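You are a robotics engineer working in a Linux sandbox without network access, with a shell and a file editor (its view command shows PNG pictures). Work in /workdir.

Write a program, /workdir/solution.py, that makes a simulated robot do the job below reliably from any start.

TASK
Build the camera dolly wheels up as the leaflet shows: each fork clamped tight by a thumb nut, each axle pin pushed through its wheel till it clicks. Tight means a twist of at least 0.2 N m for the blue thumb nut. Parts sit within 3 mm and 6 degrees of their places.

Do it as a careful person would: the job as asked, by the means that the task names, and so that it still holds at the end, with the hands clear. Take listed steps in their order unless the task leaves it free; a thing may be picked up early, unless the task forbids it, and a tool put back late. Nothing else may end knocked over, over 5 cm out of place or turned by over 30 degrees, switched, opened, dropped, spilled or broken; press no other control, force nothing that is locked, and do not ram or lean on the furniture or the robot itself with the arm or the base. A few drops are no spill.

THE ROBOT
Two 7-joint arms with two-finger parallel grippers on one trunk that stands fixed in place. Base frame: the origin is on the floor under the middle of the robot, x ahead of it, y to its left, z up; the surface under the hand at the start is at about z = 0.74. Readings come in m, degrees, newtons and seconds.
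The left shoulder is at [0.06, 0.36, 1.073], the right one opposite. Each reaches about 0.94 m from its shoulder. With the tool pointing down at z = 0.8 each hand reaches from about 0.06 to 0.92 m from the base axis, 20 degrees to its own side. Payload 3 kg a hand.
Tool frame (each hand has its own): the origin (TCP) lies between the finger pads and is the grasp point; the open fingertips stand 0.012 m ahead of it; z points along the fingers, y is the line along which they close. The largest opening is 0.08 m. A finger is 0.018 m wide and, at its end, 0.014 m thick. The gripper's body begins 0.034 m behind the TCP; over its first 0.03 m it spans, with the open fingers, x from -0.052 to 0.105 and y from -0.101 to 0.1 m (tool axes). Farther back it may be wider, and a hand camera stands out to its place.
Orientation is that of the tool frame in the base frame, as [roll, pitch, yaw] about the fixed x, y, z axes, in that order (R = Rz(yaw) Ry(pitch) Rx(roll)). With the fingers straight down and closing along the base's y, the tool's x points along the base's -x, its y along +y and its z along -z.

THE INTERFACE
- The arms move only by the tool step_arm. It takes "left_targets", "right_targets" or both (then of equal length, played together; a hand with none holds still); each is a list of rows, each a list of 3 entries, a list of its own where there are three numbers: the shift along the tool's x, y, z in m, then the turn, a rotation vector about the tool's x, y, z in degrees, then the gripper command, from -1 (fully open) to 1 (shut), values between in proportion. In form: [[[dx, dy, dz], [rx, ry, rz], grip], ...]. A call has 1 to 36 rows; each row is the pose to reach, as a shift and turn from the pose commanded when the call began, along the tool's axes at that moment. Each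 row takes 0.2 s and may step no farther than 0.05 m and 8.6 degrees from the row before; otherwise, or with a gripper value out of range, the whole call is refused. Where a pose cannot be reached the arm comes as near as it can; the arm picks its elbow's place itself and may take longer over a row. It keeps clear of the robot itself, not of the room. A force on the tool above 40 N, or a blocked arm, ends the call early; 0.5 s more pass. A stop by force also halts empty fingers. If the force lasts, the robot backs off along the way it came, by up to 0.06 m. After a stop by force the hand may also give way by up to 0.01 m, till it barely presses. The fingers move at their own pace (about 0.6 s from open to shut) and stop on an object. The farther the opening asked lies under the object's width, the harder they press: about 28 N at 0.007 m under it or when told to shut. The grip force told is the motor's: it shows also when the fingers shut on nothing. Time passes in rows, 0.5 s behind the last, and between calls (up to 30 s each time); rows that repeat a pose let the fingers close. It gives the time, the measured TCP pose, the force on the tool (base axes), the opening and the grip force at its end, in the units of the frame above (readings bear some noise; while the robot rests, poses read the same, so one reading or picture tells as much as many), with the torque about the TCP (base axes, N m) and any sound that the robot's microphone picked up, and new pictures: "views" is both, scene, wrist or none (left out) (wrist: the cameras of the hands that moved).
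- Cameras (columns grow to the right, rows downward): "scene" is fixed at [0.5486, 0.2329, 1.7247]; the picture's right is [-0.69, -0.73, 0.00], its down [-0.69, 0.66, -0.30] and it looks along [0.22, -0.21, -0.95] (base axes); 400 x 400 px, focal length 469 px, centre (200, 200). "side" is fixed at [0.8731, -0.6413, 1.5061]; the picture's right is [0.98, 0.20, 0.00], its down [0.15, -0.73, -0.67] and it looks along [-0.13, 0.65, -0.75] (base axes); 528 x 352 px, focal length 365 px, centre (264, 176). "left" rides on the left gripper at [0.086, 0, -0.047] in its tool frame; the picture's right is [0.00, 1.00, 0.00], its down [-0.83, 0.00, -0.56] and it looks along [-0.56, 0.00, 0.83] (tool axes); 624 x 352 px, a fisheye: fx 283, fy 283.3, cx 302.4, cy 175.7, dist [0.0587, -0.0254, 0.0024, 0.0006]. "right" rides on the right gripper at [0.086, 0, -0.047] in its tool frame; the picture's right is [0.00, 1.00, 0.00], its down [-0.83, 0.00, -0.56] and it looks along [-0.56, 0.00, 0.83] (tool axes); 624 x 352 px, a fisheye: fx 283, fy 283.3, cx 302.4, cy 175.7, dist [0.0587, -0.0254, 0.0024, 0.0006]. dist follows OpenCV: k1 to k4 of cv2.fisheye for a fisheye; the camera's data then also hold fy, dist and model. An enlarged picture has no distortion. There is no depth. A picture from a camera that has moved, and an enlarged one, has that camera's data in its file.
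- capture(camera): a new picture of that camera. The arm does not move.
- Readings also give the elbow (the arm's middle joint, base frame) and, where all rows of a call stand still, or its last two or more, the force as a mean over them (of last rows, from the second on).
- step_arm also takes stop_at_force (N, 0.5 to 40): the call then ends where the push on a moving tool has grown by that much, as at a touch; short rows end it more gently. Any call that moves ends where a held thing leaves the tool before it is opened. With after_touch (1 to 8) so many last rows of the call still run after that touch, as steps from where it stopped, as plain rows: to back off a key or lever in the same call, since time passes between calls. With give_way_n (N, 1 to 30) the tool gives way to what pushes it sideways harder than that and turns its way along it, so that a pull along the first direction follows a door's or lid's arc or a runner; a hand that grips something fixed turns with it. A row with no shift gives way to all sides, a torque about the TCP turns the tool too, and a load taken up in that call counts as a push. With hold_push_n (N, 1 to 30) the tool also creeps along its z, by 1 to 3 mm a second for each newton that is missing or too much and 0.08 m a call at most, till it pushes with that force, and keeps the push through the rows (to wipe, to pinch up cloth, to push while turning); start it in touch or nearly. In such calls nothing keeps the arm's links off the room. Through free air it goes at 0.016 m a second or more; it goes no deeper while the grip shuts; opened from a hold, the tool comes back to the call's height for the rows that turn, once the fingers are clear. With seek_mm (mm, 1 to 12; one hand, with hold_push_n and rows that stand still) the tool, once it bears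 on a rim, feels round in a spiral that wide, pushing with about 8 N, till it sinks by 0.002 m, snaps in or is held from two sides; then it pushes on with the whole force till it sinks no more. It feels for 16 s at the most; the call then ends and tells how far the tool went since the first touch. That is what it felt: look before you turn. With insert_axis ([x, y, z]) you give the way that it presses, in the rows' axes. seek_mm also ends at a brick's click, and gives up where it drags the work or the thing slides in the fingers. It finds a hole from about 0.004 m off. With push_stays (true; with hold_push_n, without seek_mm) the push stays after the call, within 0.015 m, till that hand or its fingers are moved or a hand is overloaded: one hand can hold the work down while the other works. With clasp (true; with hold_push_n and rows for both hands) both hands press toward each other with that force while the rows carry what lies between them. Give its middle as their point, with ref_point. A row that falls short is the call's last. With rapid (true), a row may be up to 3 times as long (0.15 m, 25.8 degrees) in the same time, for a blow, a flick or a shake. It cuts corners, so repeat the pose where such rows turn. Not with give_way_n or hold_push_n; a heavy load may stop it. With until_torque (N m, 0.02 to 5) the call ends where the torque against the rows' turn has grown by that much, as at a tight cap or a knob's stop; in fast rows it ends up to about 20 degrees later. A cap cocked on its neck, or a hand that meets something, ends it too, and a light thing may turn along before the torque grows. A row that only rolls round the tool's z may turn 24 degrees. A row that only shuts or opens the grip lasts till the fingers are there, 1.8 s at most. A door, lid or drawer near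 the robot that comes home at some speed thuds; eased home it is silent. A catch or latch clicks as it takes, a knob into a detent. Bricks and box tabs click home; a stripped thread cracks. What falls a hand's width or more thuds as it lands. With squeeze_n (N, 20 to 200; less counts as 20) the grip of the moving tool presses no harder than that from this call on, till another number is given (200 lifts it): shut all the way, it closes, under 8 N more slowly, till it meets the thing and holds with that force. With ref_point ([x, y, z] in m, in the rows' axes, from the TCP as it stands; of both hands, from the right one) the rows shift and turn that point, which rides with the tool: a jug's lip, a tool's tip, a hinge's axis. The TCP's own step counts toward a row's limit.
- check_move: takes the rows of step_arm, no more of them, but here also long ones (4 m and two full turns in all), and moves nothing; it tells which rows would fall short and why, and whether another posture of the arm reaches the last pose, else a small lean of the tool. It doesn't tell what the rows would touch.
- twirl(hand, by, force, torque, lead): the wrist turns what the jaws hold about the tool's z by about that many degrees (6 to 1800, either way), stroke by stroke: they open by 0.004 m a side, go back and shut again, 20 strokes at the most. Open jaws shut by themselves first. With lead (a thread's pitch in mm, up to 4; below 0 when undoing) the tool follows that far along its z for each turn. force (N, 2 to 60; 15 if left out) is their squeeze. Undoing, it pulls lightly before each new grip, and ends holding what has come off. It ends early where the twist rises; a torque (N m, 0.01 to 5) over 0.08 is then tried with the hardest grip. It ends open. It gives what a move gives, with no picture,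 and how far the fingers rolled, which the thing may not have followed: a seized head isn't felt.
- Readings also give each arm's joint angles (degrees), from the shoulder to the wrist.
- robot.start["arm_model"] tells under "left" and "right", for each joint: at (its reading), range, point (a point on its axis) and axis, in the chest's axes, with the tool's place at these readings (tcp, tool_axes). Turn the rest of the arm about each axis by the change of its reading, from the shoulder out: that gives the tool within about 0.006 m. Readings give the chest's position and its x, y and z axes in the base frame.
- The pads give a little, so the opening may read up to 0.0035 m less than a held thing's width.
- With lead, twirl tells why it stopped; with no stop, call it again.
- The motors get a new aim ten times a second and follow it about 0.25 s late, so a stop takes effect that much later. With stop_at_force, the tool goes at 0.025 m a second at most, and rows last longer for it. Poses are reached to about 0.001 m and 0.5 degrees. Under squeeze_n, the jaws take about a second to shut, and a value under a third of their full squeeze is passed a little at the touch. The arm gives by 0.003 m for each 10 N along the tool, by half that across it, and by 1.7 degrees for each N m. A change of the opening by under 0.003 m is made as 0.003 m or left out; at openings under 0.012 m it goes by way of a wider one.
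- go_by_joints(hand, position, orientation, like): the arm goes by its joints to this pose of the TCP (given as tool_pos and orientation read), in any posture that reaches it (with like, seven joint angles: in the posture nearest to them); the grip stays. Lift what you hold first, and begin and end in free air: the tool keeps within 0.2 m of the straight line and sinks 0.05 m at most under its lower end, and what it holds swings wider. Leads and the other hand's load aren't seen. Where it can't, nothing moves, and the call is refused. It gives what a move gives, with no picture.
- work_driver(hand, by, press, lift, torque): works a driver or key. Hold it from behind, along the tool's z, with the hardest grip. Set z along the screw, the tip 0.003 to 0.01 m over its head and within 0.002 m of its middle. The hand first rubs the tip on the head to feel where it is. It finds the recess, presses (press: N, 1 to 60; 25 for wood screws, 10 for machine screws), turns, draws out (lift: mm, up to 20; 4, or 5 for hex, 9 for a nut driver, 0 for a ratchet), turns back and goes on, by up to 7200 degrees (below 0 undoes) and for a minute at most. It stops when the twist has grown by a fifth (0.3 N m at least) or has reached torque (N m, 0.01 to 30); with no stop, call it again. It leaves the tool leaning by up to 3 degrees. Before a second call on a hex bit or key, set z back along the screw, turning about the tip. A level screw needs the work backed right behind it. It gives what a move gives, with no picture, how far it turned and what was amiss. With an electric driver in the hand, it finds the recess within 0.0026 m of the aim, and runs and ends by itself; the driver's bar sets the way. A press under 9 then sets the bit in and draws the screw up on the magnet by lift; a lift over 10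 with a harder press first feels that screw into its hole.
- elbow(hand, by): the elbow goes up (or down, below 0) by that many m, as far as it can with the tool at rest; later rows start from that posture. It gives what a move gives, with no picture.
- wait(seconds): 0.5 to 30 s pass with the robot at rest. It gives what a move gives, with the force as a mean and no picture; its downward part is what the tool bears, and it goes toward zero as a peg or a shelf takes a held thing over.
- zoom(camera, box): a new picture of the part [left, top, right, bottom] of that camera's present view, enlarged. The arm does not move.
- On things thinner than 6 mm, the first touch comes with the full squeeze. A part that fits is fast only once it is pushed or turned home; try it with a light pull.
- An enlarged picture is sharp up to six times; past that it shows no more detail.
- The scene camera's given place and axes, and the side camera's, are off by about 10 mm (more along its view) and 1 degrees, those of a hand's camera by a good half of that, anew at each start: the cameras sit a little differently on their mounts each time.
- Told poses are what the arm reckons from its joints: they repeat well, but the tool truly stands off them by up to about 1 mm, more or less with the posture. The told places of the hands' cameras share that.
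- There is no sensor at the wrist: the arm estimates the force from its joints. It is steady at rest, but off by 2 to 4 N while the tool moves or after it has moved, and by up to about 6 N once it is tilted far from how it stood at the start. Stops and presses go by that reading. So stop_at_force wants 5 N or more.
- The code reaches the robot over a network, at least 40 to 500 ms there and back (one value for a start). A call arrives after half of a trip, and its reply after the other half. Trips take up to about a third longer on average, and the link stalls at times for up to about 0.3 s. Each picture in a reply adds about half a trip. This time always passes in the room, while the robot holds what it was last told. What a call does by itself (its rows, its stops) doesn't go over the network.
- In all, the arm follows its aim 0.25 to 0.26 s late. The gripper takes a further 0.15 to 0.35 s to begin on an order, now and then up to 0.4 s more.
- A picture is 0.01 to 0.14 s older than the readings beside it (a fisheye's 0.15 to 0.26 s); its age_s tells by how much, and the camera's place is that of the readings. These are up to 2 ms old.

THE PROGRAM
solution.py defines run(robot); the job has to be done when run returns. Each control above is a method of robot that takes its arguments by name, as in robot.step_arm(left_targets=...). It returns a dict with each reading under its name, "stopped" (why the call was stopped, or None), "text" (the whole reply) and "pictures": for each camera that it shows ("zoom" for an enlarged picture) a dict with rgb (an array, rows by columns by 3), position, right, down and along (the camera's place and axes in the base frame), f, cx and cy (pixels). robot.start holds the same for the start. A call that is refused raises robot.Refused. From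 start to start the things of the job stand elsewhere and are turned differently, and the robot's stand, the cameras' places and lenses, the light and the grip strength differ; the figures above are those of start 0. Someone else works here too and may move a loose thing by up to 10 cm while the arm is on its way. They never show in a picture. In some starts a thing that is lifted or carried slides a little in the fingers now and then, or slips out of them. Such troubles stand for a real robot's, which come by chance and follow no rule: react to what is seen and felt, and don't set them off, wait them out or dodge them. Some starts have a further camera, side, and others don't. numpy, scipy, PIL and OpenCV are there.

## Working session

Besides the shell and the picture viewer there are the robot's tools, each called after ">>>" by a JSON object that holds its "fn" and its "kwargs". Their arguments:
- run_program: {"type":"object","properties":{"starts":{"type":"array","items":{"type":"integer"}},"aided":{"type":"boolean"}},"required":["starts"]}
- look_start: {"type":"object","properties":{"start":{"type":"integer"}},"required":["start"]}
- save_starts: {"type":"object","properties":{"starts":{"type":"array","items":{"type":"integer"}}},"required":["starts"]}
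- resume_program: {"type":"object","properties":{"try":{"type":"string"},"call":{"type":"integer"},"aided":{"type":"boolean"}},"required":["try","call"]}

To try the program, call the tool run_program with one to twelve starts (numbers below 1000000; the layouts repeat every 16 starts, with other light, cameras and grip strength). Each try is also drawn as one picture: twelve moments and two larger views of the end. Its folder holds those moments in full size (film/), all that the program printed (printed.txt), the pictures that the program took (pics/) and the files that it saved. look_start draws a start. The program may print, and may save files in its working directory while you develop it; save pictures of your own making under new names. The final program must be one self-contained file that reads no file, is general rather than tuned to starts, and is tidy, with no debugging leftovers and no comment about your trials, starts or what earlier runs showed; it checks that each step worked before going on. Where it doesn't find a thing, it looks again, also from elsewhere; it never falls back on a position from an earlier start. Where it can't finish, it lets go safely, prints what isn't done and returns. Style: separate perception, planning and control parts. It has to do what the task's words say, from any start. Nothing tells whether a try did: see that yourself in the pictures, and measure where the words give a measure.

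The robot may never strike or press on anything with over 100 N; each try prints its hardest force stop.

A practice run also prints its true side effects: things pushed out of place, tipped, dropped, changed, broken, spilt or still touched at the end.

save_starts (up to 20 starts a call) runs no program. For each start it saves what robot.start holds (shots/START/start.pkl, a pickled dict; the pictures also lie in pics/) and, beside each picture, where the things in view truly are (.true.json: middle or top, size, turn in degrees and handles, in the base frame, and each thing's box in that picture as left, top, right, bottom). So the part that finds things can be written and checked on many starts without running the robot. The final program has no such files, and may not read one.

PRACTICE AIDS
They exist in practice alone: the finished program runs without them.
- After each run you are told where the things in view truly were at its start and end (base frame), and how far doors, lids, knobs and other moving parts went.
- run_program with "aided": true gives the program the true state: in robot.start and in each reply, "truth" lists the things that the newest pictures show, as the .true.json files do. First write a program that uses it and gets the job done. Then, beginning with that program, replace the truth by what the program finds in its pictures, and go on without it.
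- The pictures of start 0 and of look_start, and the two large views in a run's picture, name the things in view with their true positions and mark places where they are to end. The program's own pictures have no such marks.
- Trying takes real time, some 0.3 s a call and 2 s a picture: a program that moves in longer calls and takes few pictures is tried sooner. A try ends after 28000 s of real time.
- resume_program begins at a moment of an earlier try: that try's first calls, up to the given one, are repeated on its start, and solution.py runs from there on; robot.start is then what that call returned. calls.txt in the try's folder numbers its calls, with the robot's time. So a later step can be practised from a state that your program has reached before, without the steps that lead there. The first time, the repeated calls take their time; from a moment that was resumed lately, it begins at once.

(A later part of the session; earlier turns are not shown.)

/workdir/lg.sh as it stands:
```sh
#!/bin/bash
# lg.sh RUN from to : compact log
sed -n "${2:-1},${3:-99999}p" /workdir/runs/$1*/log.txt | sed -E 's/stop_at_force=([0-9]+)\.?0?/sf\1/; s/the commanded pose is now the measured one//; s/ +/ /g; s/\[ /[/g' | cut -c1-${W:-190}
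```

```bash
cd /workdir; cat src/20_vision.py src/25_find.py
```

```text
# ----------------------------------------------------------------------------------------------
# Perception: laying a shape on the edges of a picture
# ----------------------------------------------------------------------------------------------

# How far each of a pose's six axes may stray in a fit.
RESTING = (30.0, 30.0, 0.3, 0.1, 0.1, 30.0)
LEVEL = (30.0, 30.0, 10.0, 1.0, 1.0, 30.0)
FREE = (20.0, 20.0, 20.0, 15.0, 15.0, 15.0)

DIRECTIONS = 8


def lens_project(lens, local):
    """Pixels of points given in a camera's own frame."""
    if "dist" not in lens:
        return local[..., :2] / np.maximum(local[..., 2:], 1.0) * lens["f"] + (lens["cx"], lens["cy"])
    off_axis = np.linalg.norm(local[..., :2], axis=-1, keepdims=True) + 1e-9
    angle = np.arctan2(off_axis, local[..., 2:])
    bent = angle * (1 + sum(k * angle ** (2 * n + 2) for n, k in enumerate(lens["dist"])))
    return local[..., :2] / off_axis * bent * (lens["f"], lens["fy"]) + (lens["cx"], lens["cy"])


class View:
    """A hand camera's picture, with the tool's pose, the camera's mount and what may hide a part."""

    def __init__(self, picture, tool, mount, opening):
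        self.lens, self.rgb, self.tool = picture, picture["rgb"], tool
        self.remount(mount)
        self.blockers = [(gripper_shape(opening), tool)]
        smooth = cv2.GaussianBlur(self.rgb.astype(np.float32), (0, 0), 0.8)
        red, green, blue = cv2.split(np.log(smooth + 14.0))
        tone = cv2.merge([(red + green + blue) / 3, 0.9 * (red - green), 0.9 * (blue - green)])
        self.slopes = [cv2.Sobel(tone, cv2.CV_32F, *order, scale=1 / 8) for order in ((1, 0), (0, 1))]
        self.grain = 0.002 + float(np.median(np.sqrt((self.slopes[0] ** 2 + self.slopes[1] ** 2).sum(2))))
        red, green, blue = cv2.split(np.log(smooth + 6.0))
        self.colours = {"nut": (blue - red > 0.4) & (blue - green > 0.15) & (green - red > 0.06),
                        "wheel": (green - red > 0.25) & (green - blue > 0.12),
                        "pin": (red - green > 0.55) & (red - green > 2.2 * (green - blue))}
        self._maps = {}

    def remount(self, mount):
        self.camera = self.tool @ mount
        self._to_camera = inverse(self.camera)

    def behind(self, things):
        """The same view, knowing that these things hide what lies behind them."""
        view = copy.copy(self)
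        view.blockers = self.blockers + [(SHAPES[kind], frame) for kind, frame in things]
        return view

    def without(self, things):
        """The same view with the edges and the colour of these things wiped, so that they pass for no other."""
        view = self.behind(things)
        kept = np.ones(self.rgb.shape[:2], np.uint8)
        view.colours = {kind: mask.astype(np.uint8) for kind, mask in self.colours.items()}
        for kind, frame in things:
            pixels = np.rint(self.outline(SHAPES[kind], frame, blocked=False)[1]).astype(np.int32)
            for pixel in pixels.tolist():
                cv2.circle(kept, pixel, int(1.5 + 1.8 * self.scale(frame[:3, 3])), 0, -1)
            if kind in view.colours:
                cv2.fillConvexPoly(view.colours[kind], cv2.convexHull(pixels), 0)
        view.colours = {kind: mask * kept for kind, mask in view.colours.items()}
        view.slopes, view._maps = [slope * kept[..., None] for slope in self.slopes], {}
        return view

    def project(self, points):
        return lens_project(self.lens, apply(self._to_camera, points))

    def inside(self, pixels, border=3):
        return ((pixels >= border) & (pixels < np.array(self.rgb.shape[1::-1]) - border)).all(-1)

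    def scale(self, point):
        """Pixels per mm near a point."""
        return self.lens["f"] / np.linalg.norm(point - self.camera[:3, 3])

    def on_plane(self, pixels, height):
        """Where the rays of pixels meet a level plane."""
        flat = (np.asarray(pixels, float) - (self.lens["cx"], self.lens["cy"])) / self.lens["f"]
        rays, eye = np.c_[flat, np.ones(len(flat))] @ self.camera[:3, :3].T, self.camera[:3, 3]
        return eye + rays * (height - eye[2]) / np.minimum(rays[:, 2:], -0.05)

    def unblocked(self, points):
        free = np.ones(len(points), bool)
        for shape, frame in self.blockers:
            back = inverse(frame)
            free &= ~shape.hides(apply(back, points), apply(back, self.camera[:3, 3]), 0.4)
        return free

    def outline(self, shape, frame, rough=False, blocked=True):
        """The shape's edge points that show, in its own frame, with their pixels and normals."""
        eye = apply(inverse(frame), self.camera[:3, 3])
        points, tangents = shape.sketch(eye) if rough else shape.outline(eye)
        world = apply(frame, points)
        pixels = self.project(world)
        run = self.project(apply(frame, points + tangents)) - pixels
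        keep = np.linalg.norm(run, axis=1) > 0.25 * self.scale(frame[:3, 3])
        if blocked:
            keep &= self.inside(pixels) & self.unblocked(world)
        return points[keep], pixels[keep], unit(run[keep])[:, ::-1] * (1, -1)

    def edge_maps(self, slack):
        """For each direction, how clearly an edge lies across it within so many pixels."""
        if slack not in self._maps:
            angles = np.pi * np.arange(DIRECTIONS) / DIRECTIONS
            xx, xy, yy = ((a * b).sum(2) for a, b in itertools.combinations_with_replacement(self.slopes, 2))
            across = [np.sqrt(np.abs(c * c * xx + 2 * c * s * xy + s * s * yy)).astype(np.float32)
                      for c, s in zip(np.cos(angles), np.sin(angles))]
            disc = cv2.getStructuringElement(cv2.MORPH_ELLIPSE, (2 * slack + 1,) * 2)
            maps = []
            for k in range(DIRECTIONS):
                clear = np.maximum(across[k] - 1.3 * across[k - DIRECTIONS // 2], 0) ** 2
                maps.append(cv2.blur(cv2.dilate(clear / (clear + (3 * self.grain) ** 2), disc), (3, 3)))
            maps = np.array(maps) - 0.5 * np.mean(maps, axis=0)
            maps[:, [0, -1], :] = maps[:, :, [0, -1]] = 0.1
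            self._maps[slack] = maps
        return self._maps[slack]

    def nearest_edges(self, pixels, normals, span):
        """For each pixel the offset along its normal to the likeliest edge, and that edge's clearness."""
        steps = np.arange(-np.ceil(span) - 1, np.ceil(span) + 1.1, 0.5)
        spots = (pixels[:, None] + steps[:, None] * normals[:, None]).astype(np.float32)
        sx, sy = (cv2.remap(slope, spots, None, cv2.INTER_CUBIC, borderMode=cv2.BORDER_REPLICATE)
                  for slope in self.slopes)
        nx, ny = normals[:, 0, None, None], normals[:, 1, None, None]
        across, along = np.linalg.norm(sx * nx + sy * ny, axis=2), np.linalg.norm(sx * ny - sy * nx, axis=2)
        before, centre, after = across[:, :-2], across[:, 1:-1], across[:, 2:]
        clear = np.maximum(centre - along[:, 1:-1], 0) * ((centre >= before) & (centre > after))
        merit = np.sqrt(clear) * np.exp(-0.5 * (steps[1:-1] / (0.7 * span)) ** 2)
        best = np.arange(len(pixels)), merit.argmax(1)
        fraction = (before - after)[best] / (2 * (before - 2 * centre + after)[best] - 1e-9)
        clearness = clear[best] ** 2 / (clear[best] ** 2 + (2.5 * self.grain) ** 2)
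        return steps[1:-1][best[1]] + 0.5 * np.clip(fraction, -1, 1), clearness


def best_shift(view, shape, frame, axes, half, step, blocked=True):
    """The score and the pose of the shape's best shift along two axes, on a grid."""
    points, pixels, normals = view.outline(shape, frame, rough=True, blocked=blocked)
    world = apply(frame, points)
    if view.inside(pixels).sum() < 12:
        return -1.0, frame
    maps = view.edge_maps(max(1, int(round(0.5 * step * view.scale(frame[:3, 3])))))
    line = np.arange(-(half // step), half // step + 1) * step
    shifts = np.stack(np.meshgrid(line, line), axis=-1).reshape(-1, 2)
    rates = np.stack([view.project(world + axis) - pixels for axis in axes], axis=-1)
    columns, rows = np.rint(pixels[..., None] + rates @ shifts.T).astype(int).transpose(1, 0, 2)
    bins = np.rint(np.arctan2(normals[:, 1], normals[:, 0]) / np.pi * DIRECTIONS).astype(int) % DIRECTIONS
    scores = maps[bins[:, None], rows.clip(0, maps.shape[1] - 1), columns.clip(0, maps.shape[2] - 1)].mean(0)
    return scores.max(), shifted(frame, shifts[scores.argmax()] @ np.array(axes))


def leaders(scored, count, same=partial(within, distance=5.0, angle=11.0)):
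    """The best few of the scored poses that differ from one another."""
    best = []
    for score, frame in sorted(scored, key=lambda entry: -entry[0]):
        if not any(same(frame, other) for _, other in best):
            best.append((score, frame))
            if len(best) == count:
                break
    return best


def edge_equations(view, shape, frame, span):
    """Weighted rows and right sides that tie a step of the pose to the edges seen."""
    points, pixels, normals = view.outline(shape, frame)
    if len(points) < 8:
        return np.zeros((0, 6)), np.zeros(0)
    scale = view.scale(frame[:3, 3])
    span = max(span * scale, 1.5)
    offsets, clearness = view.nearest_edges(pixels, normals, span)
    pull = np.stack([((view.project(apply(frame, points + 0.1 * axis)) - pixels) * normals).sum(1) / 0.1
                     for axis in (X, Y, Z)], axis=1)
    weights = np.sqrt(clearness / (1 + (offsets / (0.4 * span)) ** 2) ** 2) / max(0.6 * scale, 1.5)
    return np.hstack([pull, np.radians(np.cross(points, pull))]) * weights[:, None], offsets * weights


def support(view, shape, frame):
    """The share of the shape's outline that edges in the picture bear out."""
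    _, pixels, normals = view.outline(shape, frame)
    if len(pixels) < 20:
        return 0.0
    slack = max(0.45 * view.scale(frame[:3, 3]), 0.9)
    offsets, clearness = view.nearest_edges(pixels, normals, 1.5 * slack)
    return float(np.mean(clearness * np.exp(-0.5 * (offsets / slack) ** 4)))


def fit(view, shape, start, spread, spans=(2.5, 2.0, 1.5, 1.0, 0.8, 0.6, 0.6)):
    """The support and the pose that lays the outline on edges, sought within ever smaller spans."""
    frame, spread = start, np.array(spread, float)
    for span in spans:
        rows, sides = edge_equations(view, shape, frame, span)
        rows, sides = np.vstack([rows, np.diag(1 / spread)]), np.r_[sides, difference(frame, start) / spread]
        frame = nudged(frame, np.linalg.lstsq(rows, sides, rcond=None)[0])
    return support(view, shape, frame), frame


# ----------------------------------------------------------------------------------------------
# Perception: finding parts in a view
# ----------------------------------------------------------------------------------------------

WORK_AREA = ((545.0, -520.0), (965.0, 460.0))
TILE = 44.0

# How well an outline must be borne out for a glimpse, a sighting, a plain one and one beyond doubt.
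GLIMPSED = 0.33
SEEN = 0.42
PLAIN = 0.65
CERTAIN = 0.75

# Heights over the table and turns of things as they are laid out; rolls and pitches of fallen ones.
REST_Z = {"deck": 0.0, "fork": 0.0, "nut": 0.0, "wheel": 31.0, "pin": 15.5}
YAWS = {"deck": range(0, 180, 4), "fork": range(0, 360, 10), "nut": [0], "wheel": range(0, 180, 10),
        "pin": range(0, 360, 12)}
TILTS = {"fork": [*itertools.product((-20, 0, 20), (-15, 0, 15)), (45, 0), (-45, 0), (0, 35), (0, -35),
                  (90, 0), (-90, 0), (0, 90), (180, 0), (180, -34)],
         "nut": [(0, pitch) for pitch in (0, 25, 55, 90, 120, 155, 180)],
         "wheel": [(0, pitch) for pitch in (0, 20, 45, 70, 90)],
         "pin": [(0, pitch) for pitch in (-50, -25, -5, 15, 45, 90)]}

COLOUR_SPOTS = {"nut": [(9 * c, 9 * s, z) for c, s in ((1, 0), (0, 1), (-1, 0), (0, -1)) for z in (7, 10, 13)],
                "wheel": [(x, 22 * np.sin(a), 22 * np.cos(a)) for x in (-5, 5) for a in np.arange(10) * np.pi / 5],
                "pin": [(x, 6 * np.sin(a), 6 * np.cos(a)) for x in (4, 9, 14) for a in np.arange(8) * np.pi / 4]}
GLARE = 200
FORK_TAIL = SHAPES["fork"].around((0, 0, 0), 38.0)

# How far a held part may stray from where it was gripped: by its weight alone, and in any way that the pads allow.
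SAGGING = {"fork": (0.7, 2, 10, 15, 0.7, 0.7), "nut": (0.12, 0.7, 10, 0.7, 5, 0.01),
           "wheel": (0.7, 0.15, 10, 0.01, 0.7, 0.7), "pin": (0.12, 0.7, 10, 0.01, 15, 0.7)}
SLIDING = {"fork": (0.7, 10, 10, 15, 0.7, 0.7), "nut": (10, 0.7, 10, 0.7, 15, 0.01),
           "wheel": (0.7, 10, 10, 0.01, 0.7, 0.7), "pin": (10, 0.7, 10, 0.01, 15, 0.7)}

NOMINAL_MOUNT = pose((86.0, 0.0, -47.5), rotation=np.column_stack(
    [Y, unit(np.array([-0.8275, 0, -0.5615])), unit(np.array([-0.5615, 0, 0.8275]))]))
MOUNT_SPREAD = np.array([6.0, 6.0, 6.0, 0.7, 0.7, 0.7])


def overlap(kind, first, second):
    """Whether two poses are too near for two parts of a kind."""
    return np.linalg.norm(middle(kind, first) - middle(kind, second)) < 0.5 * RADII[kind] + 12


def in_work_area(places):
    return np.all((places[..., :2] >= WORK_AREA[0]) & (places[..., :2] <= WORK_AREA[1]), axis=-1)


def at_rest(kind, frame):
    """The pose of a thing that lies there as it is laid out."""
    return pose((*frame[:2, 3], TABLE_Z + REST_Z[kind]), yaw_of(frame))


def is_at_rest(kind, frame):
    return np.abs(difference(frame, at_rest(kind, frame))).max() < 0.6


def shows_colour(view, kind, frame):
    """Whether a part shows its kind's colour there, if it has one."""
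    if kind not in COLOUR_SPOTS:
        return True
    pixels = view.project(apply(frame, COLOUR_SPOTS[kind]))
    columns, rows = pixels[view.inside(pixels)].astype(int).T
    glaring = view.rgb[rows, columns].min(-1) >= GLARE
    return view.colours[kind][rows, columns].sum() > 0.2 * (len(pixels) - glaring.sum())


def shown_share(view, kind, frame):
    """How much of a part's outline lies in the picture, hidden by nothing."""
    whole, shown = (len(view.outline(SHAPES[kind], frame, True, blocked)[0]) for blocked in (False, True))
    return shown / max(whole, 1)


def tiles(view, kind):
    """Places of the work area, a tile apart, that the view shows and where a part of this kind may lie."""
    if kind in COLOUR_SPOTS:
        pixels = np.argwhere(view.colours[kind][::2, ::2])[:, ::-1] * 2
        spots = np.vstack([view.on_plane(pixels, TABLE_Z + height) for height in (10, 35)])
        cells, counts = np.unique(np.round(spots[in_work_area(spots), :2] / TILE), axis=0, return_counts=True)
        return cells[counts >= 8] * TILE
    places = np.array(list(itertools.product(*(np.arange(low, high, TILE) for low, high in zip(*WORK_AREA)))))
    pixels = view.project(np.c_[places, np.full(len(places), TABLE_Z)])
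    return places[view.inside(pixels, border=110 if kind == "deck" else 25)]


def rest_lies(kind):
    """The poses of a thing as it is laid out, its middle over the origin."""
    centred = pose(np.multiply(MIDDLES[kind], (-1, -1, 0)))
    return [pose((TABLE_Z + REST_Z[kind]) * Z, yaw) @ centred for yaw in YAWS[kind]]


def fallen_lies(kind):
    """The poses of a part that has fallen on the table or on something low, its middle over the origin."""
    tilts = [turn(pitch * Y) @ turn(roll * X) @ pose(np.negative(MIDDLES[kind])) for roll, pitch in TILTS[kind]]
    heights = (6,) if kind == "fork" else (3, 22)
    return [pose((TABLE_Z + height - lowest(kind, tilt)) * Z, yaw) @ tilt
            for tilt in tilts for height in heights for yaw in range(0, 360, 12)]


def matches(view, kind, places, lies, spread, count):
    """Scored poses of parts of a kind that lie near these places in one of these ways, best first."""
    shape, found = SHAPES[kind], []
    scored = [best_shift(view, shape, shifted(lie, (*place, 0)), (X, Y), 0.56 * TILE, 3.5, blocked=False)
              for place in places for lie in lies]
    for _, start in leaders(scored, 3 * count):
        score, frame = fit(view, shape, start, spread, (4, 3, 3, 2.5, 2, 1.5, 1, 1))
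        if kind == "fork":
            score = min(score, 1.4 * support(view, FORK_TAIL, frame))
        if (in_work_area(middle(kind, frame)) and -12 < lowest(kind, frame) - TABLE_Z < 60
                and shows_colour(view, kind, frame) and shown_share(view, kind, frame) > 0.6):
            found.append((score, frame))
    return leaders(found, count, partial(overlap, kind))


def detect(view, kind, spread=RESTING, count=5):
    """Scored poses of the things of a kind that lie as they are laid out, best first."""
    return matches(view, kind, tiles(view, kind), rest_lies(kind), spread, count)


def detect_stray(view, kind, known, spot):
    """Scored poses of a part that is none of the known things, however it lies near a spot."""
    known = [(other, *fit(view, SHAPES[other], frame, LEVEL)) for other, frame in known
             if view.inside(view.project(middle(other, frame)), border=-80)]
    view = view.without([(other, frame) for other, score, frame in known if score >= GLIMPSED])
    found, places = detect(view, kind, count=2), tiles(view, kind)
    if kind == "fork":
        if found and found[0][0] >= CERTAIN:
            return found
        places = places[np.linalg.norm(places - spot[:2], axis=1) < 105]
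    fallen = matches(view, kind, places, fallen_lies(kind), FREE, 8)
    return found + [(score - 0.04, frame) for score, frame in fallen]


def relocate(view, shape, frame, pivot, spread=RESTING, slack=14.0):
    """The support and the pose of a thing near where it is expected, maybe turned a little about a pivot."""
    best = fit(view, shape, frame, spread)
    if best[0] < PLAIN:
        starts = [pose(pivot, yaw) @ pose(-pivot) @ frame for yaw in range(-15, 16, 3)]
        scored = [best_shift(view, shape, start, (X, Y), slack, 1.5) for start in starts]
        best = best_of([best] + [fit(view, shape, start, spread) for _, start in leaders(scored, 3)])
    return best


def held_pose(view, kind, frame):
    """The support and the pose of a part in the fingers, where it may have slid and swung."""
    shape, across = SHAPES[kind], view.tool[:3, 1]
    sagged = best_of(fit(view, shape, shifted(frame, aside * across), SAGGING[kind]) for aside in (0, -0.9, 0.9))
    starts = [sagged[1]]
    if sagged[0] < CERTAIN:
        swings = [0] if kind == "wheel" else range(-30, 31, 5)
        swung = [view.tool @ turn(swing * Y) @ inverse(view.tool) @ frame for swing in swings]
        scored = [best_shift(view, shape, start, view.tool[:3, [0, 2]].T, 14.0, 1.5) for start in swung]
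        starts += [start for _, start in leaders(scored, 4)]
    slid = best_of(fit(view, shape, start, SLIDING[kind]) for start in starts)
    return slid if slid[0] > sagged[0] + 0.12 else sagged


def along_its_way(view, kind, seat, axis, length):
    """The support of a part that lies somewhere along an axis from a seat, and its step from that seat.

    A pin that is far out may hang down by its tip.
    """
    spread, spans = np.r_[0.7 + 5 * np.abs(axis), np.ones(3)], (1.5, 1.2, 0.8, 0.6, 0.6)
    ways = np.arange(0, length + 1, 2.0)
    score, frame = best_of(fit(view, SHAPES[kind], seat @ pose(way * axis), spread, spans) for way in ways)
    if kind == "pin" and score < PLAIN:
        hanging = [seat @ turn(droop * Y) @ pose(way * axis) for droop in range(3, 28, 3) for way in ways[-6:]]
        score, frame = best_of([(score, frame)] + [fit(view, SHAPES[kind], start, (5, 2, 2, 1, 3, 4), spans)
                                                   for start in hanging])
    return score * (score >= CERTAIN or shows_colour(view, kind, frame)), difference(seat, frame)


def solve_mount(sightings):
    """The camera's mount, the pose of a fork on the table that it saw from several sides, and the misfit."""
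    marks = [(view, *view.outline(SHAPES["fork"], frame, rough=True)[:2], view.scale(frame[:3, 3]))
             for view, frame in sightings]
    first = sightings[0][1]

    def poses(step):
        return nudged(NOMINAL_MOUNT, step[:6]), pose((*step[6:8], TABLE_Z), step[8])

    def misfits(step):
        mount, fork = poses(step)
        errors = [(lens_project(view.lens, apply(inverse(view.tool @ mount) @ fork, points)) - pixels).ravel() / scale
                  for view, points, pixels, scale in marks]
        return np.concatenate([0.6 * step[:6] / MOUNT_SPREAD] + errors)

    result = least_squares(misfits, np.r_[np.zeros(6), first[:2, 3], yaw_of(first)])
    return *poses(result.x), np.sqrt(np.mean(result.fun ** 2))


def reconciled(sightings):
    """The sightings of a fork, each one fitted anew from the pose on which all of them agree, if that does better."""
    shape = SHAPES["fork"]
    for _ in range(3):
        mount, fork, _ = solve_mount(sightings)
        refits = [fit(view, shape, view.camera @ inverse(view.tool @ mount) @ fork, FREE) for view, _ in sightings]
        sightings = [(view, refit if score > support(view, shape, seen) - 0.02 else seen)
                     for (view, seen), (score, refit) in zip(sightings, refits)]
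    return sightings
```

```bash
cd /workdir; grep -n "Looking again" runs/040_start65/log.txt | head -5; grep -n "Looking again" runs/040_start73/log.txt | head -5; wc -l runs/040_start65/log.txt runs/040_start73/log.txt
```

```text
  739 runs/040_start65/log.txt
  432 runs/040_start73/log.txt
 1171 total
```

```bash
cd /workdir; grep -n -i "no longer\|can be grasped" runs/040_start65/log.txt | head -5; grep -n -i "no longer\|can be grasped" runs/040_start73/log.txt | head -5; W=200 ./lg.sh 040_start73 1 140
```

```text
261: 390.2 #141 !! seize a nut is no longer where it was
576: 903.8 #373 !! shift no nut can be grasped
586: 907.5 #375 !! shift no nut can be grasped
597: 918.0 #377 !! shift no nut can be grasped
608: 930.3 #379 !! shift no nut can be grasped
160: 189.2 #65 !! seize a fork is no longer where it was
263: 605.7 #134 !! seize a fork is no longer where it was
282: 644.3 #141 !! shift no fork can be grasped
293: 667.6 #143 !! shift no fork can be grasped
304: 683.4 #145 !! shift no fork can be grasped
 0.0 #0 == survey
 2.3 #1 r 6 [520. -400.4 959.8] hd-0/0 F [0.7 1.8 2.1] Tz -0.08 w80.0/0 j7 -4.5 
 4.1 #2 l 6 [519.8 401.2 959.9] hd-0/0 F [-1.8 -1.4 0.8] Tz -0.07 w80.0/0 j7 -4.9 
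 4.1 #2 == calibrated_overview left
 4.1 #2 == overview left 0
 6.4 #3 l 8 [700.1 269.7 992.9] hd0/14 F [-2. -0.8 -0.4] Tz -0.13 w80.0/0 j7 7.8 
 9.1 #5 l 9 [700.7 19.9 992.3] hd0/14 F [-1. -1.2 0. ] Tz -0.11 w80.0/0 j7 27.9 
 9.1 #6 == calibration_forks left 
 9.1 #6 detect p1 fork 11.4s 0.80[590.9 171.7 767.1]/96/t0 0.42[854.5 208.3 750.6]/90/t0 0.41[857.8 261.2 744.4]/-89/t0
 9.1 #6 detect p2 fork 18.3s 0.84[621.1 50.5 767.1]/91/t0 0.48[589.7 -96.2 767.2]/-87/t0 0.08[620.1 104.9 766. ]/-88/t0
 9.1 #6 == calibrate left [621.7 22.6 752. ]
 23.6 #7 l 6 [623.1 50.8 844.2] hd-0/0 F [-0.9 -1. -0.6] Tz -0.27 w80.0/0 j7 31.2 
 23.6 #8 relocate p3 fork 0.19 [-15.5 11.4 -0.7 2.9 4. 5.7] at [610.7 6.9 751.2] 97.1 
 28.0 #9 l 15 [621.3 30.1 924.5] hd-90/25 F [-0.4 -1.2 0.6] Tz -0.17 w80.0/0 j7 -40.3 
 28.0 #10 relocate p4 fork 0.26 [-20.7 18.3 3.7 1.5 -0. 9.6] at [603.9 1.4 755.5] 100.9 
 32.1 #11 l 15 [619.1 50.4 843.9] hd180/0 F [-0.8 -1.2 0.7] Tz 0.01 w80.0/0 j7 -132.0 
 32.1 #12 relocate p5 fork 0.19 [-23.7 19.2 -0.2 0.4 -2.7 9.5] at [603. -1.6 751.7] 100.8 
 35.9 #13 l 12 [625.8 76.1 857.3] hd-100/10 F [-1. -1.9 -0.2] Tz -0.24 w80.0/0 j7 -71.4 
 35.9 #14 relocate p6 fork 0.23 [-20.3 23.3 -0.8 -1.2 0.3 -3.6] at [598.9 1.8 751.1] 87.7 
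 40.1 #15 l 15 [645.4 41.4 884.2] hd-20/25 F [-1.1 -1.4 -0.8] Tz -0.3 w80.0/0 j7 8.8 
 40.1 #16 relocate p7 fork 0.42 [-20.3 22.7 2.9 0.1 -1.6 6.9] at [599.5 1.7 754.7] 98.2 
 40.1 #16 -> calibrate False
 40.1 #16 == overview left 1
 43.9 #17 l 12 [662.4 382.2 985.2] hd-60/8 F [-1.9 -0.4 0.8] Tz -0.09 w80.0/0 j7 -55.2 
 46.5 #19 l 9 [664.1 131.9 985.9] hd-60/8 F [-0.1 0.2 0.4] Tz 0.01 w80.0/0 j7 -32.6 
 46.5 #20 == calibration_forks left 
 46.5 #20 detect p8 fork 29.9s 0.64[598.8 170.9 764.1]/98/t0 0.26[860.8 248.9 749.7]/88/t0 0.13[590.8 223.5 763.5]/-82/t0
 46.5 #20 detect p9 fork 24.2s 0.85[596.4 171.6 767.4]/96/t0 0.80[601.3 2.3 764.9]/98/t0 0.28[596.6 -90.8 758.8]/90/t0
 46.5 #20 == calibrate left [605.3 -25.4 749.8]
 65.0 #21 l 10 [603.3 1.9 841.5] hd0/0 F [-1.6 -0.5 -0.9] Tz -0.22 w80.0/0 j7 35.8 
 65.0 #22 relocate p10 fork 0.90 [1.2 8.7 0.1 0.2 -0. 0.2] at [596.5 -25.5 750. ] 98.5 
 65.0 #22 mount [-0.06, -5.89, 8.72, -0.37, -0.05, -0.04] 0.07
 65.0 #22 mount [-0.06, -5.94, 8.78, -0.4, -0.08, -0.05] 0.07
 65.0 #22 mount [-0.06, -5.95, 8.8, -0.41, -0.08, -0.06] 0.07
 65.0 #22 mount [-0.06, -5.95, 8.8, -0.41, -0.08, -0.06] 0.07
 69.5 #23 l 15 [593.3 -19.8 922. ] hd-90/25 F [-1.9 -1.3 0.8] Tz -0.16 w80.0/0 j7 -37.2 
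 69.5 #24 relocate p11 fork 0.88 [-3.6 -9.8 3.5 -0.4 -0.2 0.1] at [607.7 -27.8 743.5] 98.6 
 69.5 #24 mount [-4.85, -2.68, 11.15, -0.32, -0.47, 0.19] 0.11
 69.5 #24 mount [-4.7, -2.75, 11.13, -0.32, -0.52, 0.24] 0.11
 69.5 #24 mount [-4.7, -2.75, 11.13, -0.32, -0.52, 0.24] 0.11
 69.5 #24 mount [-4.7, -2.75, 11.13, -0.32, -0.52, 0.24] 0.11
 74.1 #25 l 15 [599.8 -9.9 841.9] hd180/0 F [-0.9 -0.1 -0.1] Tz -0.01 w80.0/0 j7 -126.8 
 74.1 #26 relocate p12 fork 0.95 [-0.1 1.2 -0.3 0.2 -0.5 -0.1] at [599.8 -31.8 739.7] 98.0 
 74.1 #26 mount [-4.49, -3.66, 10.66, -0.54, -0.69, 0.93] 0.13
 74.1 #26 mount [-4.48, -3.7, 10.67, -0.55, -0.69, 0.96] 0.13
 74.1 #26 mount [-4.48, -3.7, 10.67, -0.55, -0.69, 0.96] 0.13
 74.1 #26 mount [-4.48, -3.7, 10.67, -0.55, -0.69, 0.96] 0.13
 77.9 #27 l 12 [608.6 26.5 854.8] hd-100/10 F [-1.2 -0.4 0.4] Tz -0.29 w80.0/0 j7 -66.1 
 77.9 #28 relocate p13 fork 0.82 [0. -0.1 0.6 0.4 0.2 -0.3] at [600.1 -31.6 740.6] 97.1 
 77.9 #28 mount [-4.75, -3.41, 10.74, -0.44, -0.61, 1.44] 0.18
 77.9 #28 mount [-4.74, -3.4, 10.74, -0.43, -0.62, 1.45] 0.18
 77.9 #28 mount [-4.74, -3.4, 10.74, -0.43, -0.62, 1.45] 0.18
 77.9 #28 mount [-4.74, -3.4, 10.74, -0.43, -0.62, 1.45] 0.18
 82.5 #29 l 15 [623.6 -6.6 883.7] hd-20/25 F [-0.7 -0.3 0.7] Tz -0.03 w80.0/0 j7 12.4 
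 82.5 #30 relocate p14 fork 0.91 [0.2 -0. 0.8 -0. 0.1 0. ] at [599.9 -31.5 740.8] 96.8 
 82.5 #30 mount [-4.64, -3.36, 10.79, -0.41, -0.67, 1.52] 0.18
 82.5 #30 mount [-4.63, -3.36, 10.79, -0.41, -0.67, 1.52] 0.18
 82.5 #30 mount [-4.63, -3.36, 10.79, -0.41, -0.67, 1.52] 0.18
 82.5 #30 mount [-4.63, -3.36, 10.79, -0.41, -0.67, 1.52] 0.18
 82.5 #30 -> calibrate True
 82.5 #30 == calibrated_overview right
 82.5 #30 == overview right 0
 87.2 #31 l 15 [518.6 399.8 960.4] hd0/0 F [-0.9 -0.2 0.4] Tz -0.04 w80.0/0 j7 -4.0 
 89.4 #32 r 7 [699.7 -329.1 992.3] hd0/14 F [-1.1 0.8 0.5] Tz -0.09 w80.0/0 j7 1.8 
 92.0 #34 r 9 [700.3 -79.9 992.9] hd-0/14 F [-1.2 -0.5 1.4] Tz -0.11 w80.0/0 j7 22.8 
 92.0 #35 == calibration_forks right 
 92.0 #35 detect p15 fork 33.4s 0.78[675.6 -234.1 754.9]/-90/t0 0.34[749.5 -245.9 744.9]/58/t0 0.28[677.1 -287.1 752.3]/90/t0
 92.0 #35 detect p16 fork 31.5s 0.77[605.9 -6.9 754.2]/97/t0 0.76[598.4 -106.4 754.9]/-86/t0 0.64[673. -233.6 752.5]/-89/t0
 92.0 #35 == calibrate right [675.8 -206.2 739.6]
 107.1 #36 r 8 [678.8 -233.9 830.9] hd0/0 F [0.1 0.5 -0.2] Tz 0.13 w80.0/0 j7 11.9 
 107.1 #37 relocate p17 fork 0.84 [-1.9 1.2 0.8 0.2 0.4 0. ] at [677. -204.3 740.3] -90.6 
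 107.1 #37 mount [-0.0, -0.29, 0.43, -0.07, 0.15, 0.1] 0.01
 107.1 #37 mount [-0.0, -0.29, 0.43, -0.07, 0.15, 0.1] 0.01
 107.1 #37 mount [0.0, -0.29, 0.43, -0.07, 0.15, 0.1] 0.01
 107.1 #37 mount [0.0, -0.29, 0.43, -0.07, 0.15, 0.1] 0.01
 111.8 #38 r 16 [676.6 -212.7 912.8] hd90/25 F [3.1 -1.3 -0.3] Tz -0.19 w80.0/0 j7 -53.1 
 111.8 #39 relocate p18 fork 0.89 [-9.7 -7.2 -4.6 0.6 -0.8 -0.1] at [670.1 -194. 735.4] -90.6 
 111.8 #39 mount [0.4, -9.75, -5.2, -0.54, 0.67, -0.58] 0.11
 111.8 #39 mount [0.31, -9.79, -5.22, -0.54, 0.69, -0.61] 0.11
 111.8 #39 mount [0.31, -9.79, -5.22, -0.54, 0.69, -0.61] 0.11
 111.8 #39 mount [0.31, -9.79, -5.22, -0.54, 0.69, -0.61] 0.11
 116.3 #40 r 15 [655.6 -228.4 831.7] hd180/0 F [0.1 0.3 -0.5] Tz 0.04 w80.0/0 j7 -149.2 
 116.3 #41 relocate p19 fork 0.77 [-0.8 -0.5 -0.4 0.1 -0.2 0.1] at [666.3 -201.4 739.6] -89.8 
 116.3 #41 mount [1.21, -10.56, -5.5, -0.81, 0.51, -0.52] 0.12
 116.3 #41 mount [1.21, -10.56, -5.5, -0.81, 0.51, -0.52] 0.12
 116.3 #41 mount [1.21, -10.56, -5.5, -0.81, 0.51, -0.52] 0.12
 116.3 #41 mount [1.21, -10.56, -5.5, -0.81, 0.51, -0.52] 0.12
 120.2 #42 r 12 [672.3 -244.4 847.7] hd100/10 F [-1.7 1.5 -0.6] Tz -0.04 w80.0/0 j7 -90.3 
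 120.2 #43 relocate p20 fork 0.76 [-0.2 0.1 0.5 0.3 0.1 0.2] at [666.8 -201.6 740.5] -89.9 
 120.2 #43 mount [1.28, -10.83, -5.48, -0.87, 0.5, -0.43] 0.19
 120.2 #43 mount [1.28, -10.83, -5.48, -0.87, 0.5, -0.43] 0.19
 120.2 #43 mount [1.28, -10.83, -5.48, -0.87, 0.5, -0.43] 0.19
 120.2 #43 mount [1.28, -10.83, -5.48, -0.87, 0.5, -0.43] 0.19
 124.8 #44 r 15 [700.4 -220.1 868.8] hd20/25 F [1.3 0. 0.1] Tz -0.13 w80.0/0 j7 -5.6 
 124.8 #45 relocate p21 fork 0.86 [0.2 -0.3 0.3 -0.1 -0.1 0.1] at [666.5 -201.8 740.3] -89.9 
 124.8 #45 mount [1.2, -10.88, -5.42, -0.89, 0.53, -0.46] 0.18
 124.8 #45 mount [1.2, -10.88, -5.42, -0.89, 0.53, -0.46] 0.18
 124.8 #45 mount [1.2, -10.88, -5.42, -0.89, 0.53, -0.46] 0.18
 124.8 #45 mount [1.2, -10.88, -5.42, -0.89, 0.53, -0.46] 0.18
 124.8 #45 -> calibrate True
 124.8 #45 detect p16 deck 30.9s 0.72[792.9 0.3 748.2]/107/t0 0.25[678. -35.6 748. ]/107/t0
 124.8 #45 relocate p16 marks 0.72 [0. -0. 0.2 -0.1 0. -0. ] at [793. 0.3 740.2] 107.2 
 124.8 #45 relocate p16 marks 0.25 [0.2 -0.2 0. -0. 0. -0.2] at [678.1 -35.3 740. ] 107.3 
 124.8 #45 detect p1 fork 35.4s 0.37[847.2 250.5 755. ]/89/t0 0.37[592.6 167.5 755. ]/91/t0 0.34[846.4 198.4 755. ]/88/t0 0.33[848.6 302.6 755. ]/-92/t0 0.32[784. 265.1 755. ]/178/t0
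 124.8 #45 detect p2 fork 29.0s 0.85[624.8 45.6 755. ]/89/t0 0.81[588.3 -100.4 755. ]/-87/t0 0.28[941.3 -33.7 755. ]/2/t0 0.19[962.4 -87.1 755. ]/-97/t0 0.14[959. 150.4 755. ]/109/t0
 124.8 #45 detect p8 fork 32.2s 0.83[587.7 166.8 755. ]/95/t0 0.28[845.2 250.7 755. ]/-90/t0 0.27[755.9 283.2 755. ]/1/t0 0.24[845. 195.5 755. ]/81/t0 0.13[582.8 220.6 755. ]/-84/t0
 124.8 #45 detect p9 fork 15.3s 0.83[593.6 166.9 755.1]/95/t0 0.79[584.8 -101.7 755.1]/-87/t0 0.57[595. -1.9 755. ]/98/t0 0.57[586. -156.2 755. ]/90/t0 0.20[655.8 -144.3 755. ]/90/t0
 124.8 #45 detect p15 fork 8.3s 0.75[667.6 -229.9 755.1]/-90/t0 0.28[743. -241.4 755. ]/60/t0 0.23[833.7 -289.8 755. ]/58/t0 0.15[669.5 -289.6 755. ]/97/t0
 124.8 #45 detect p16 fork 10.4s 0.77[597.8 -3.9 755. ]/98/t0 0.74[591.3 -103.7 755. ]/-86/t0 0.68[666.9 -229.4 755. ]/-89/t0 0.35[785.8 -219.1 755. ]/-32/t0 0.28[819.2 -239.2 755. ]/149/t0
 124.8 #45 detect p1 nut 0.2s 0.76[680.2 295.4 750. ]/0/t0 0.74[591. 262.8 750. ]/0/t0
 124.8 #45 detect p2 nut 0.0s 
 124.8 #45 detect p8 nut 0.2s 0.86[676.7 294.9 750. ]/0/t0 0.86[587.8 262.4 750. ]/0/t0
 124.8 #45 detect p9 nut 0.0s 
 124.8 #45 detect p15 nut 0.1s 0.82[591.2 -267.1 750. ]/0/t0 0.70[664.9 -353.6 750. ]/0/t0
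 124.8 #45 detect p16 nut 0.1s 
 124.8 #45 detect p1 wheel 1.0s 0.85[851.2 276.9 771. ]/89/t0 0.66[850.3 227.2 771. ]/89/t0
 124.8 #45 detect p2 wheel 0.6s 0.32[946. -122. 771.]/64/t0
 124.8 #45 detect p8 wheel 0.8s 0.72[846.5 226.8 771. ]/88/t0 0.42[844.8 266.6 771. ]/56/t0
 124.8 #45 detect p9 wheel 0.0s 
 124.8 #45 detect p15 wheel 0.9s 0.66[859.8 -274.3 771. ]/60/t0 0.54[833.3 -316.4 771. ]/57/t0
 124.8 #45 detect p16 wheel 1.4s 0.66[858.4 -273.7 771. ]/58/t0 0.24[951.8 -114. 771. ]/91/t0
 124.8 #45 detect p1 pin 0.9s 0.70[741.4 257.2 755.5]/91/t0 0.67[783.9 256.9 755.5]/90/t0
 124.8 #45 detect p2 pin 0.6s 
 124.8 #45 detect p8 pin 1.1s 0.78[737.2 255.8 755.5]/89/t0 0.56[777.6 255.4 755.5]/84/t0
 124.8 #45 detect p9 pin 1.0s 0.73[741. -242.9 755.5]/-123/t0 0.65[744.2 255.8 755.5]/91/t0
 124.8 #45 detect p15 pin 0.9s 0.77[751.3 -241. 755.5]/-120/t0 0.76[787.2 -262.7 755.5]/-121/t0 0.29[763.2 -288.4 755.5]/36/t0
 124.8 #45 detect p16 pin 1.1s 0.67[786. -263. 755.5]/-121/t0 0.56[748.9 -240. 755.5]/-118/t0
 124.8 #45 == build
 124.8 #45 ==== advance [0, 0, 0, 0] deck [793. 0.3] 107.2
 124.8 #45 == mount right fork [601.8 -31.6 740. ] near right
 124.8 #45 == seize right fork [601.8 -31.6 740. ] 
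 157.4 #46 r 9 [592.7 22.1 832.1] hd8/0 F [0.2 -0.2 1.6] Tz 0.06 w43.0/0 j7 28.9 
 157.4 #47 relocate p22 fork 0.83 [-0.6 0.5 0. -0. -0. 0. ] at [601.4 -32.3 740. ] 98.1 
 158.8 #48 r 2 [594. 22.4 798.4] hd8/0 F [-0.1 -0.3 1.5] Tz -0.05 w43.0/0 j7 29.8 
 161.2 #49 r 9 sf8 [594. 21.9 770.1] hd8/0 F [-0.2 1. 0.1] Tz 0.03 w43.0/0 j7 29.1 
 162.6 #50 r 2 [594. 21.8 770.1] hd8/0 F [-0.2 0.9 -0.1] Tz 0.03 w30.0/23 j7 29.1 
 163.9 #51 r 4 [593.5 21.8 802. ] hd8/0 F [0.1 -0.2 -1.5] Tz -0.2 w30.0/22 j7 29.0 
 163.9 #51 == place_fork right near right
 163.9 #51 == bring right near right
 168.7 #52 r 20 [703.8 -95.2 841. ] hd156/0 F [-0.4 1.8 -1.2] Tz -0.11 w30.0/23 j7 -118.2 
```

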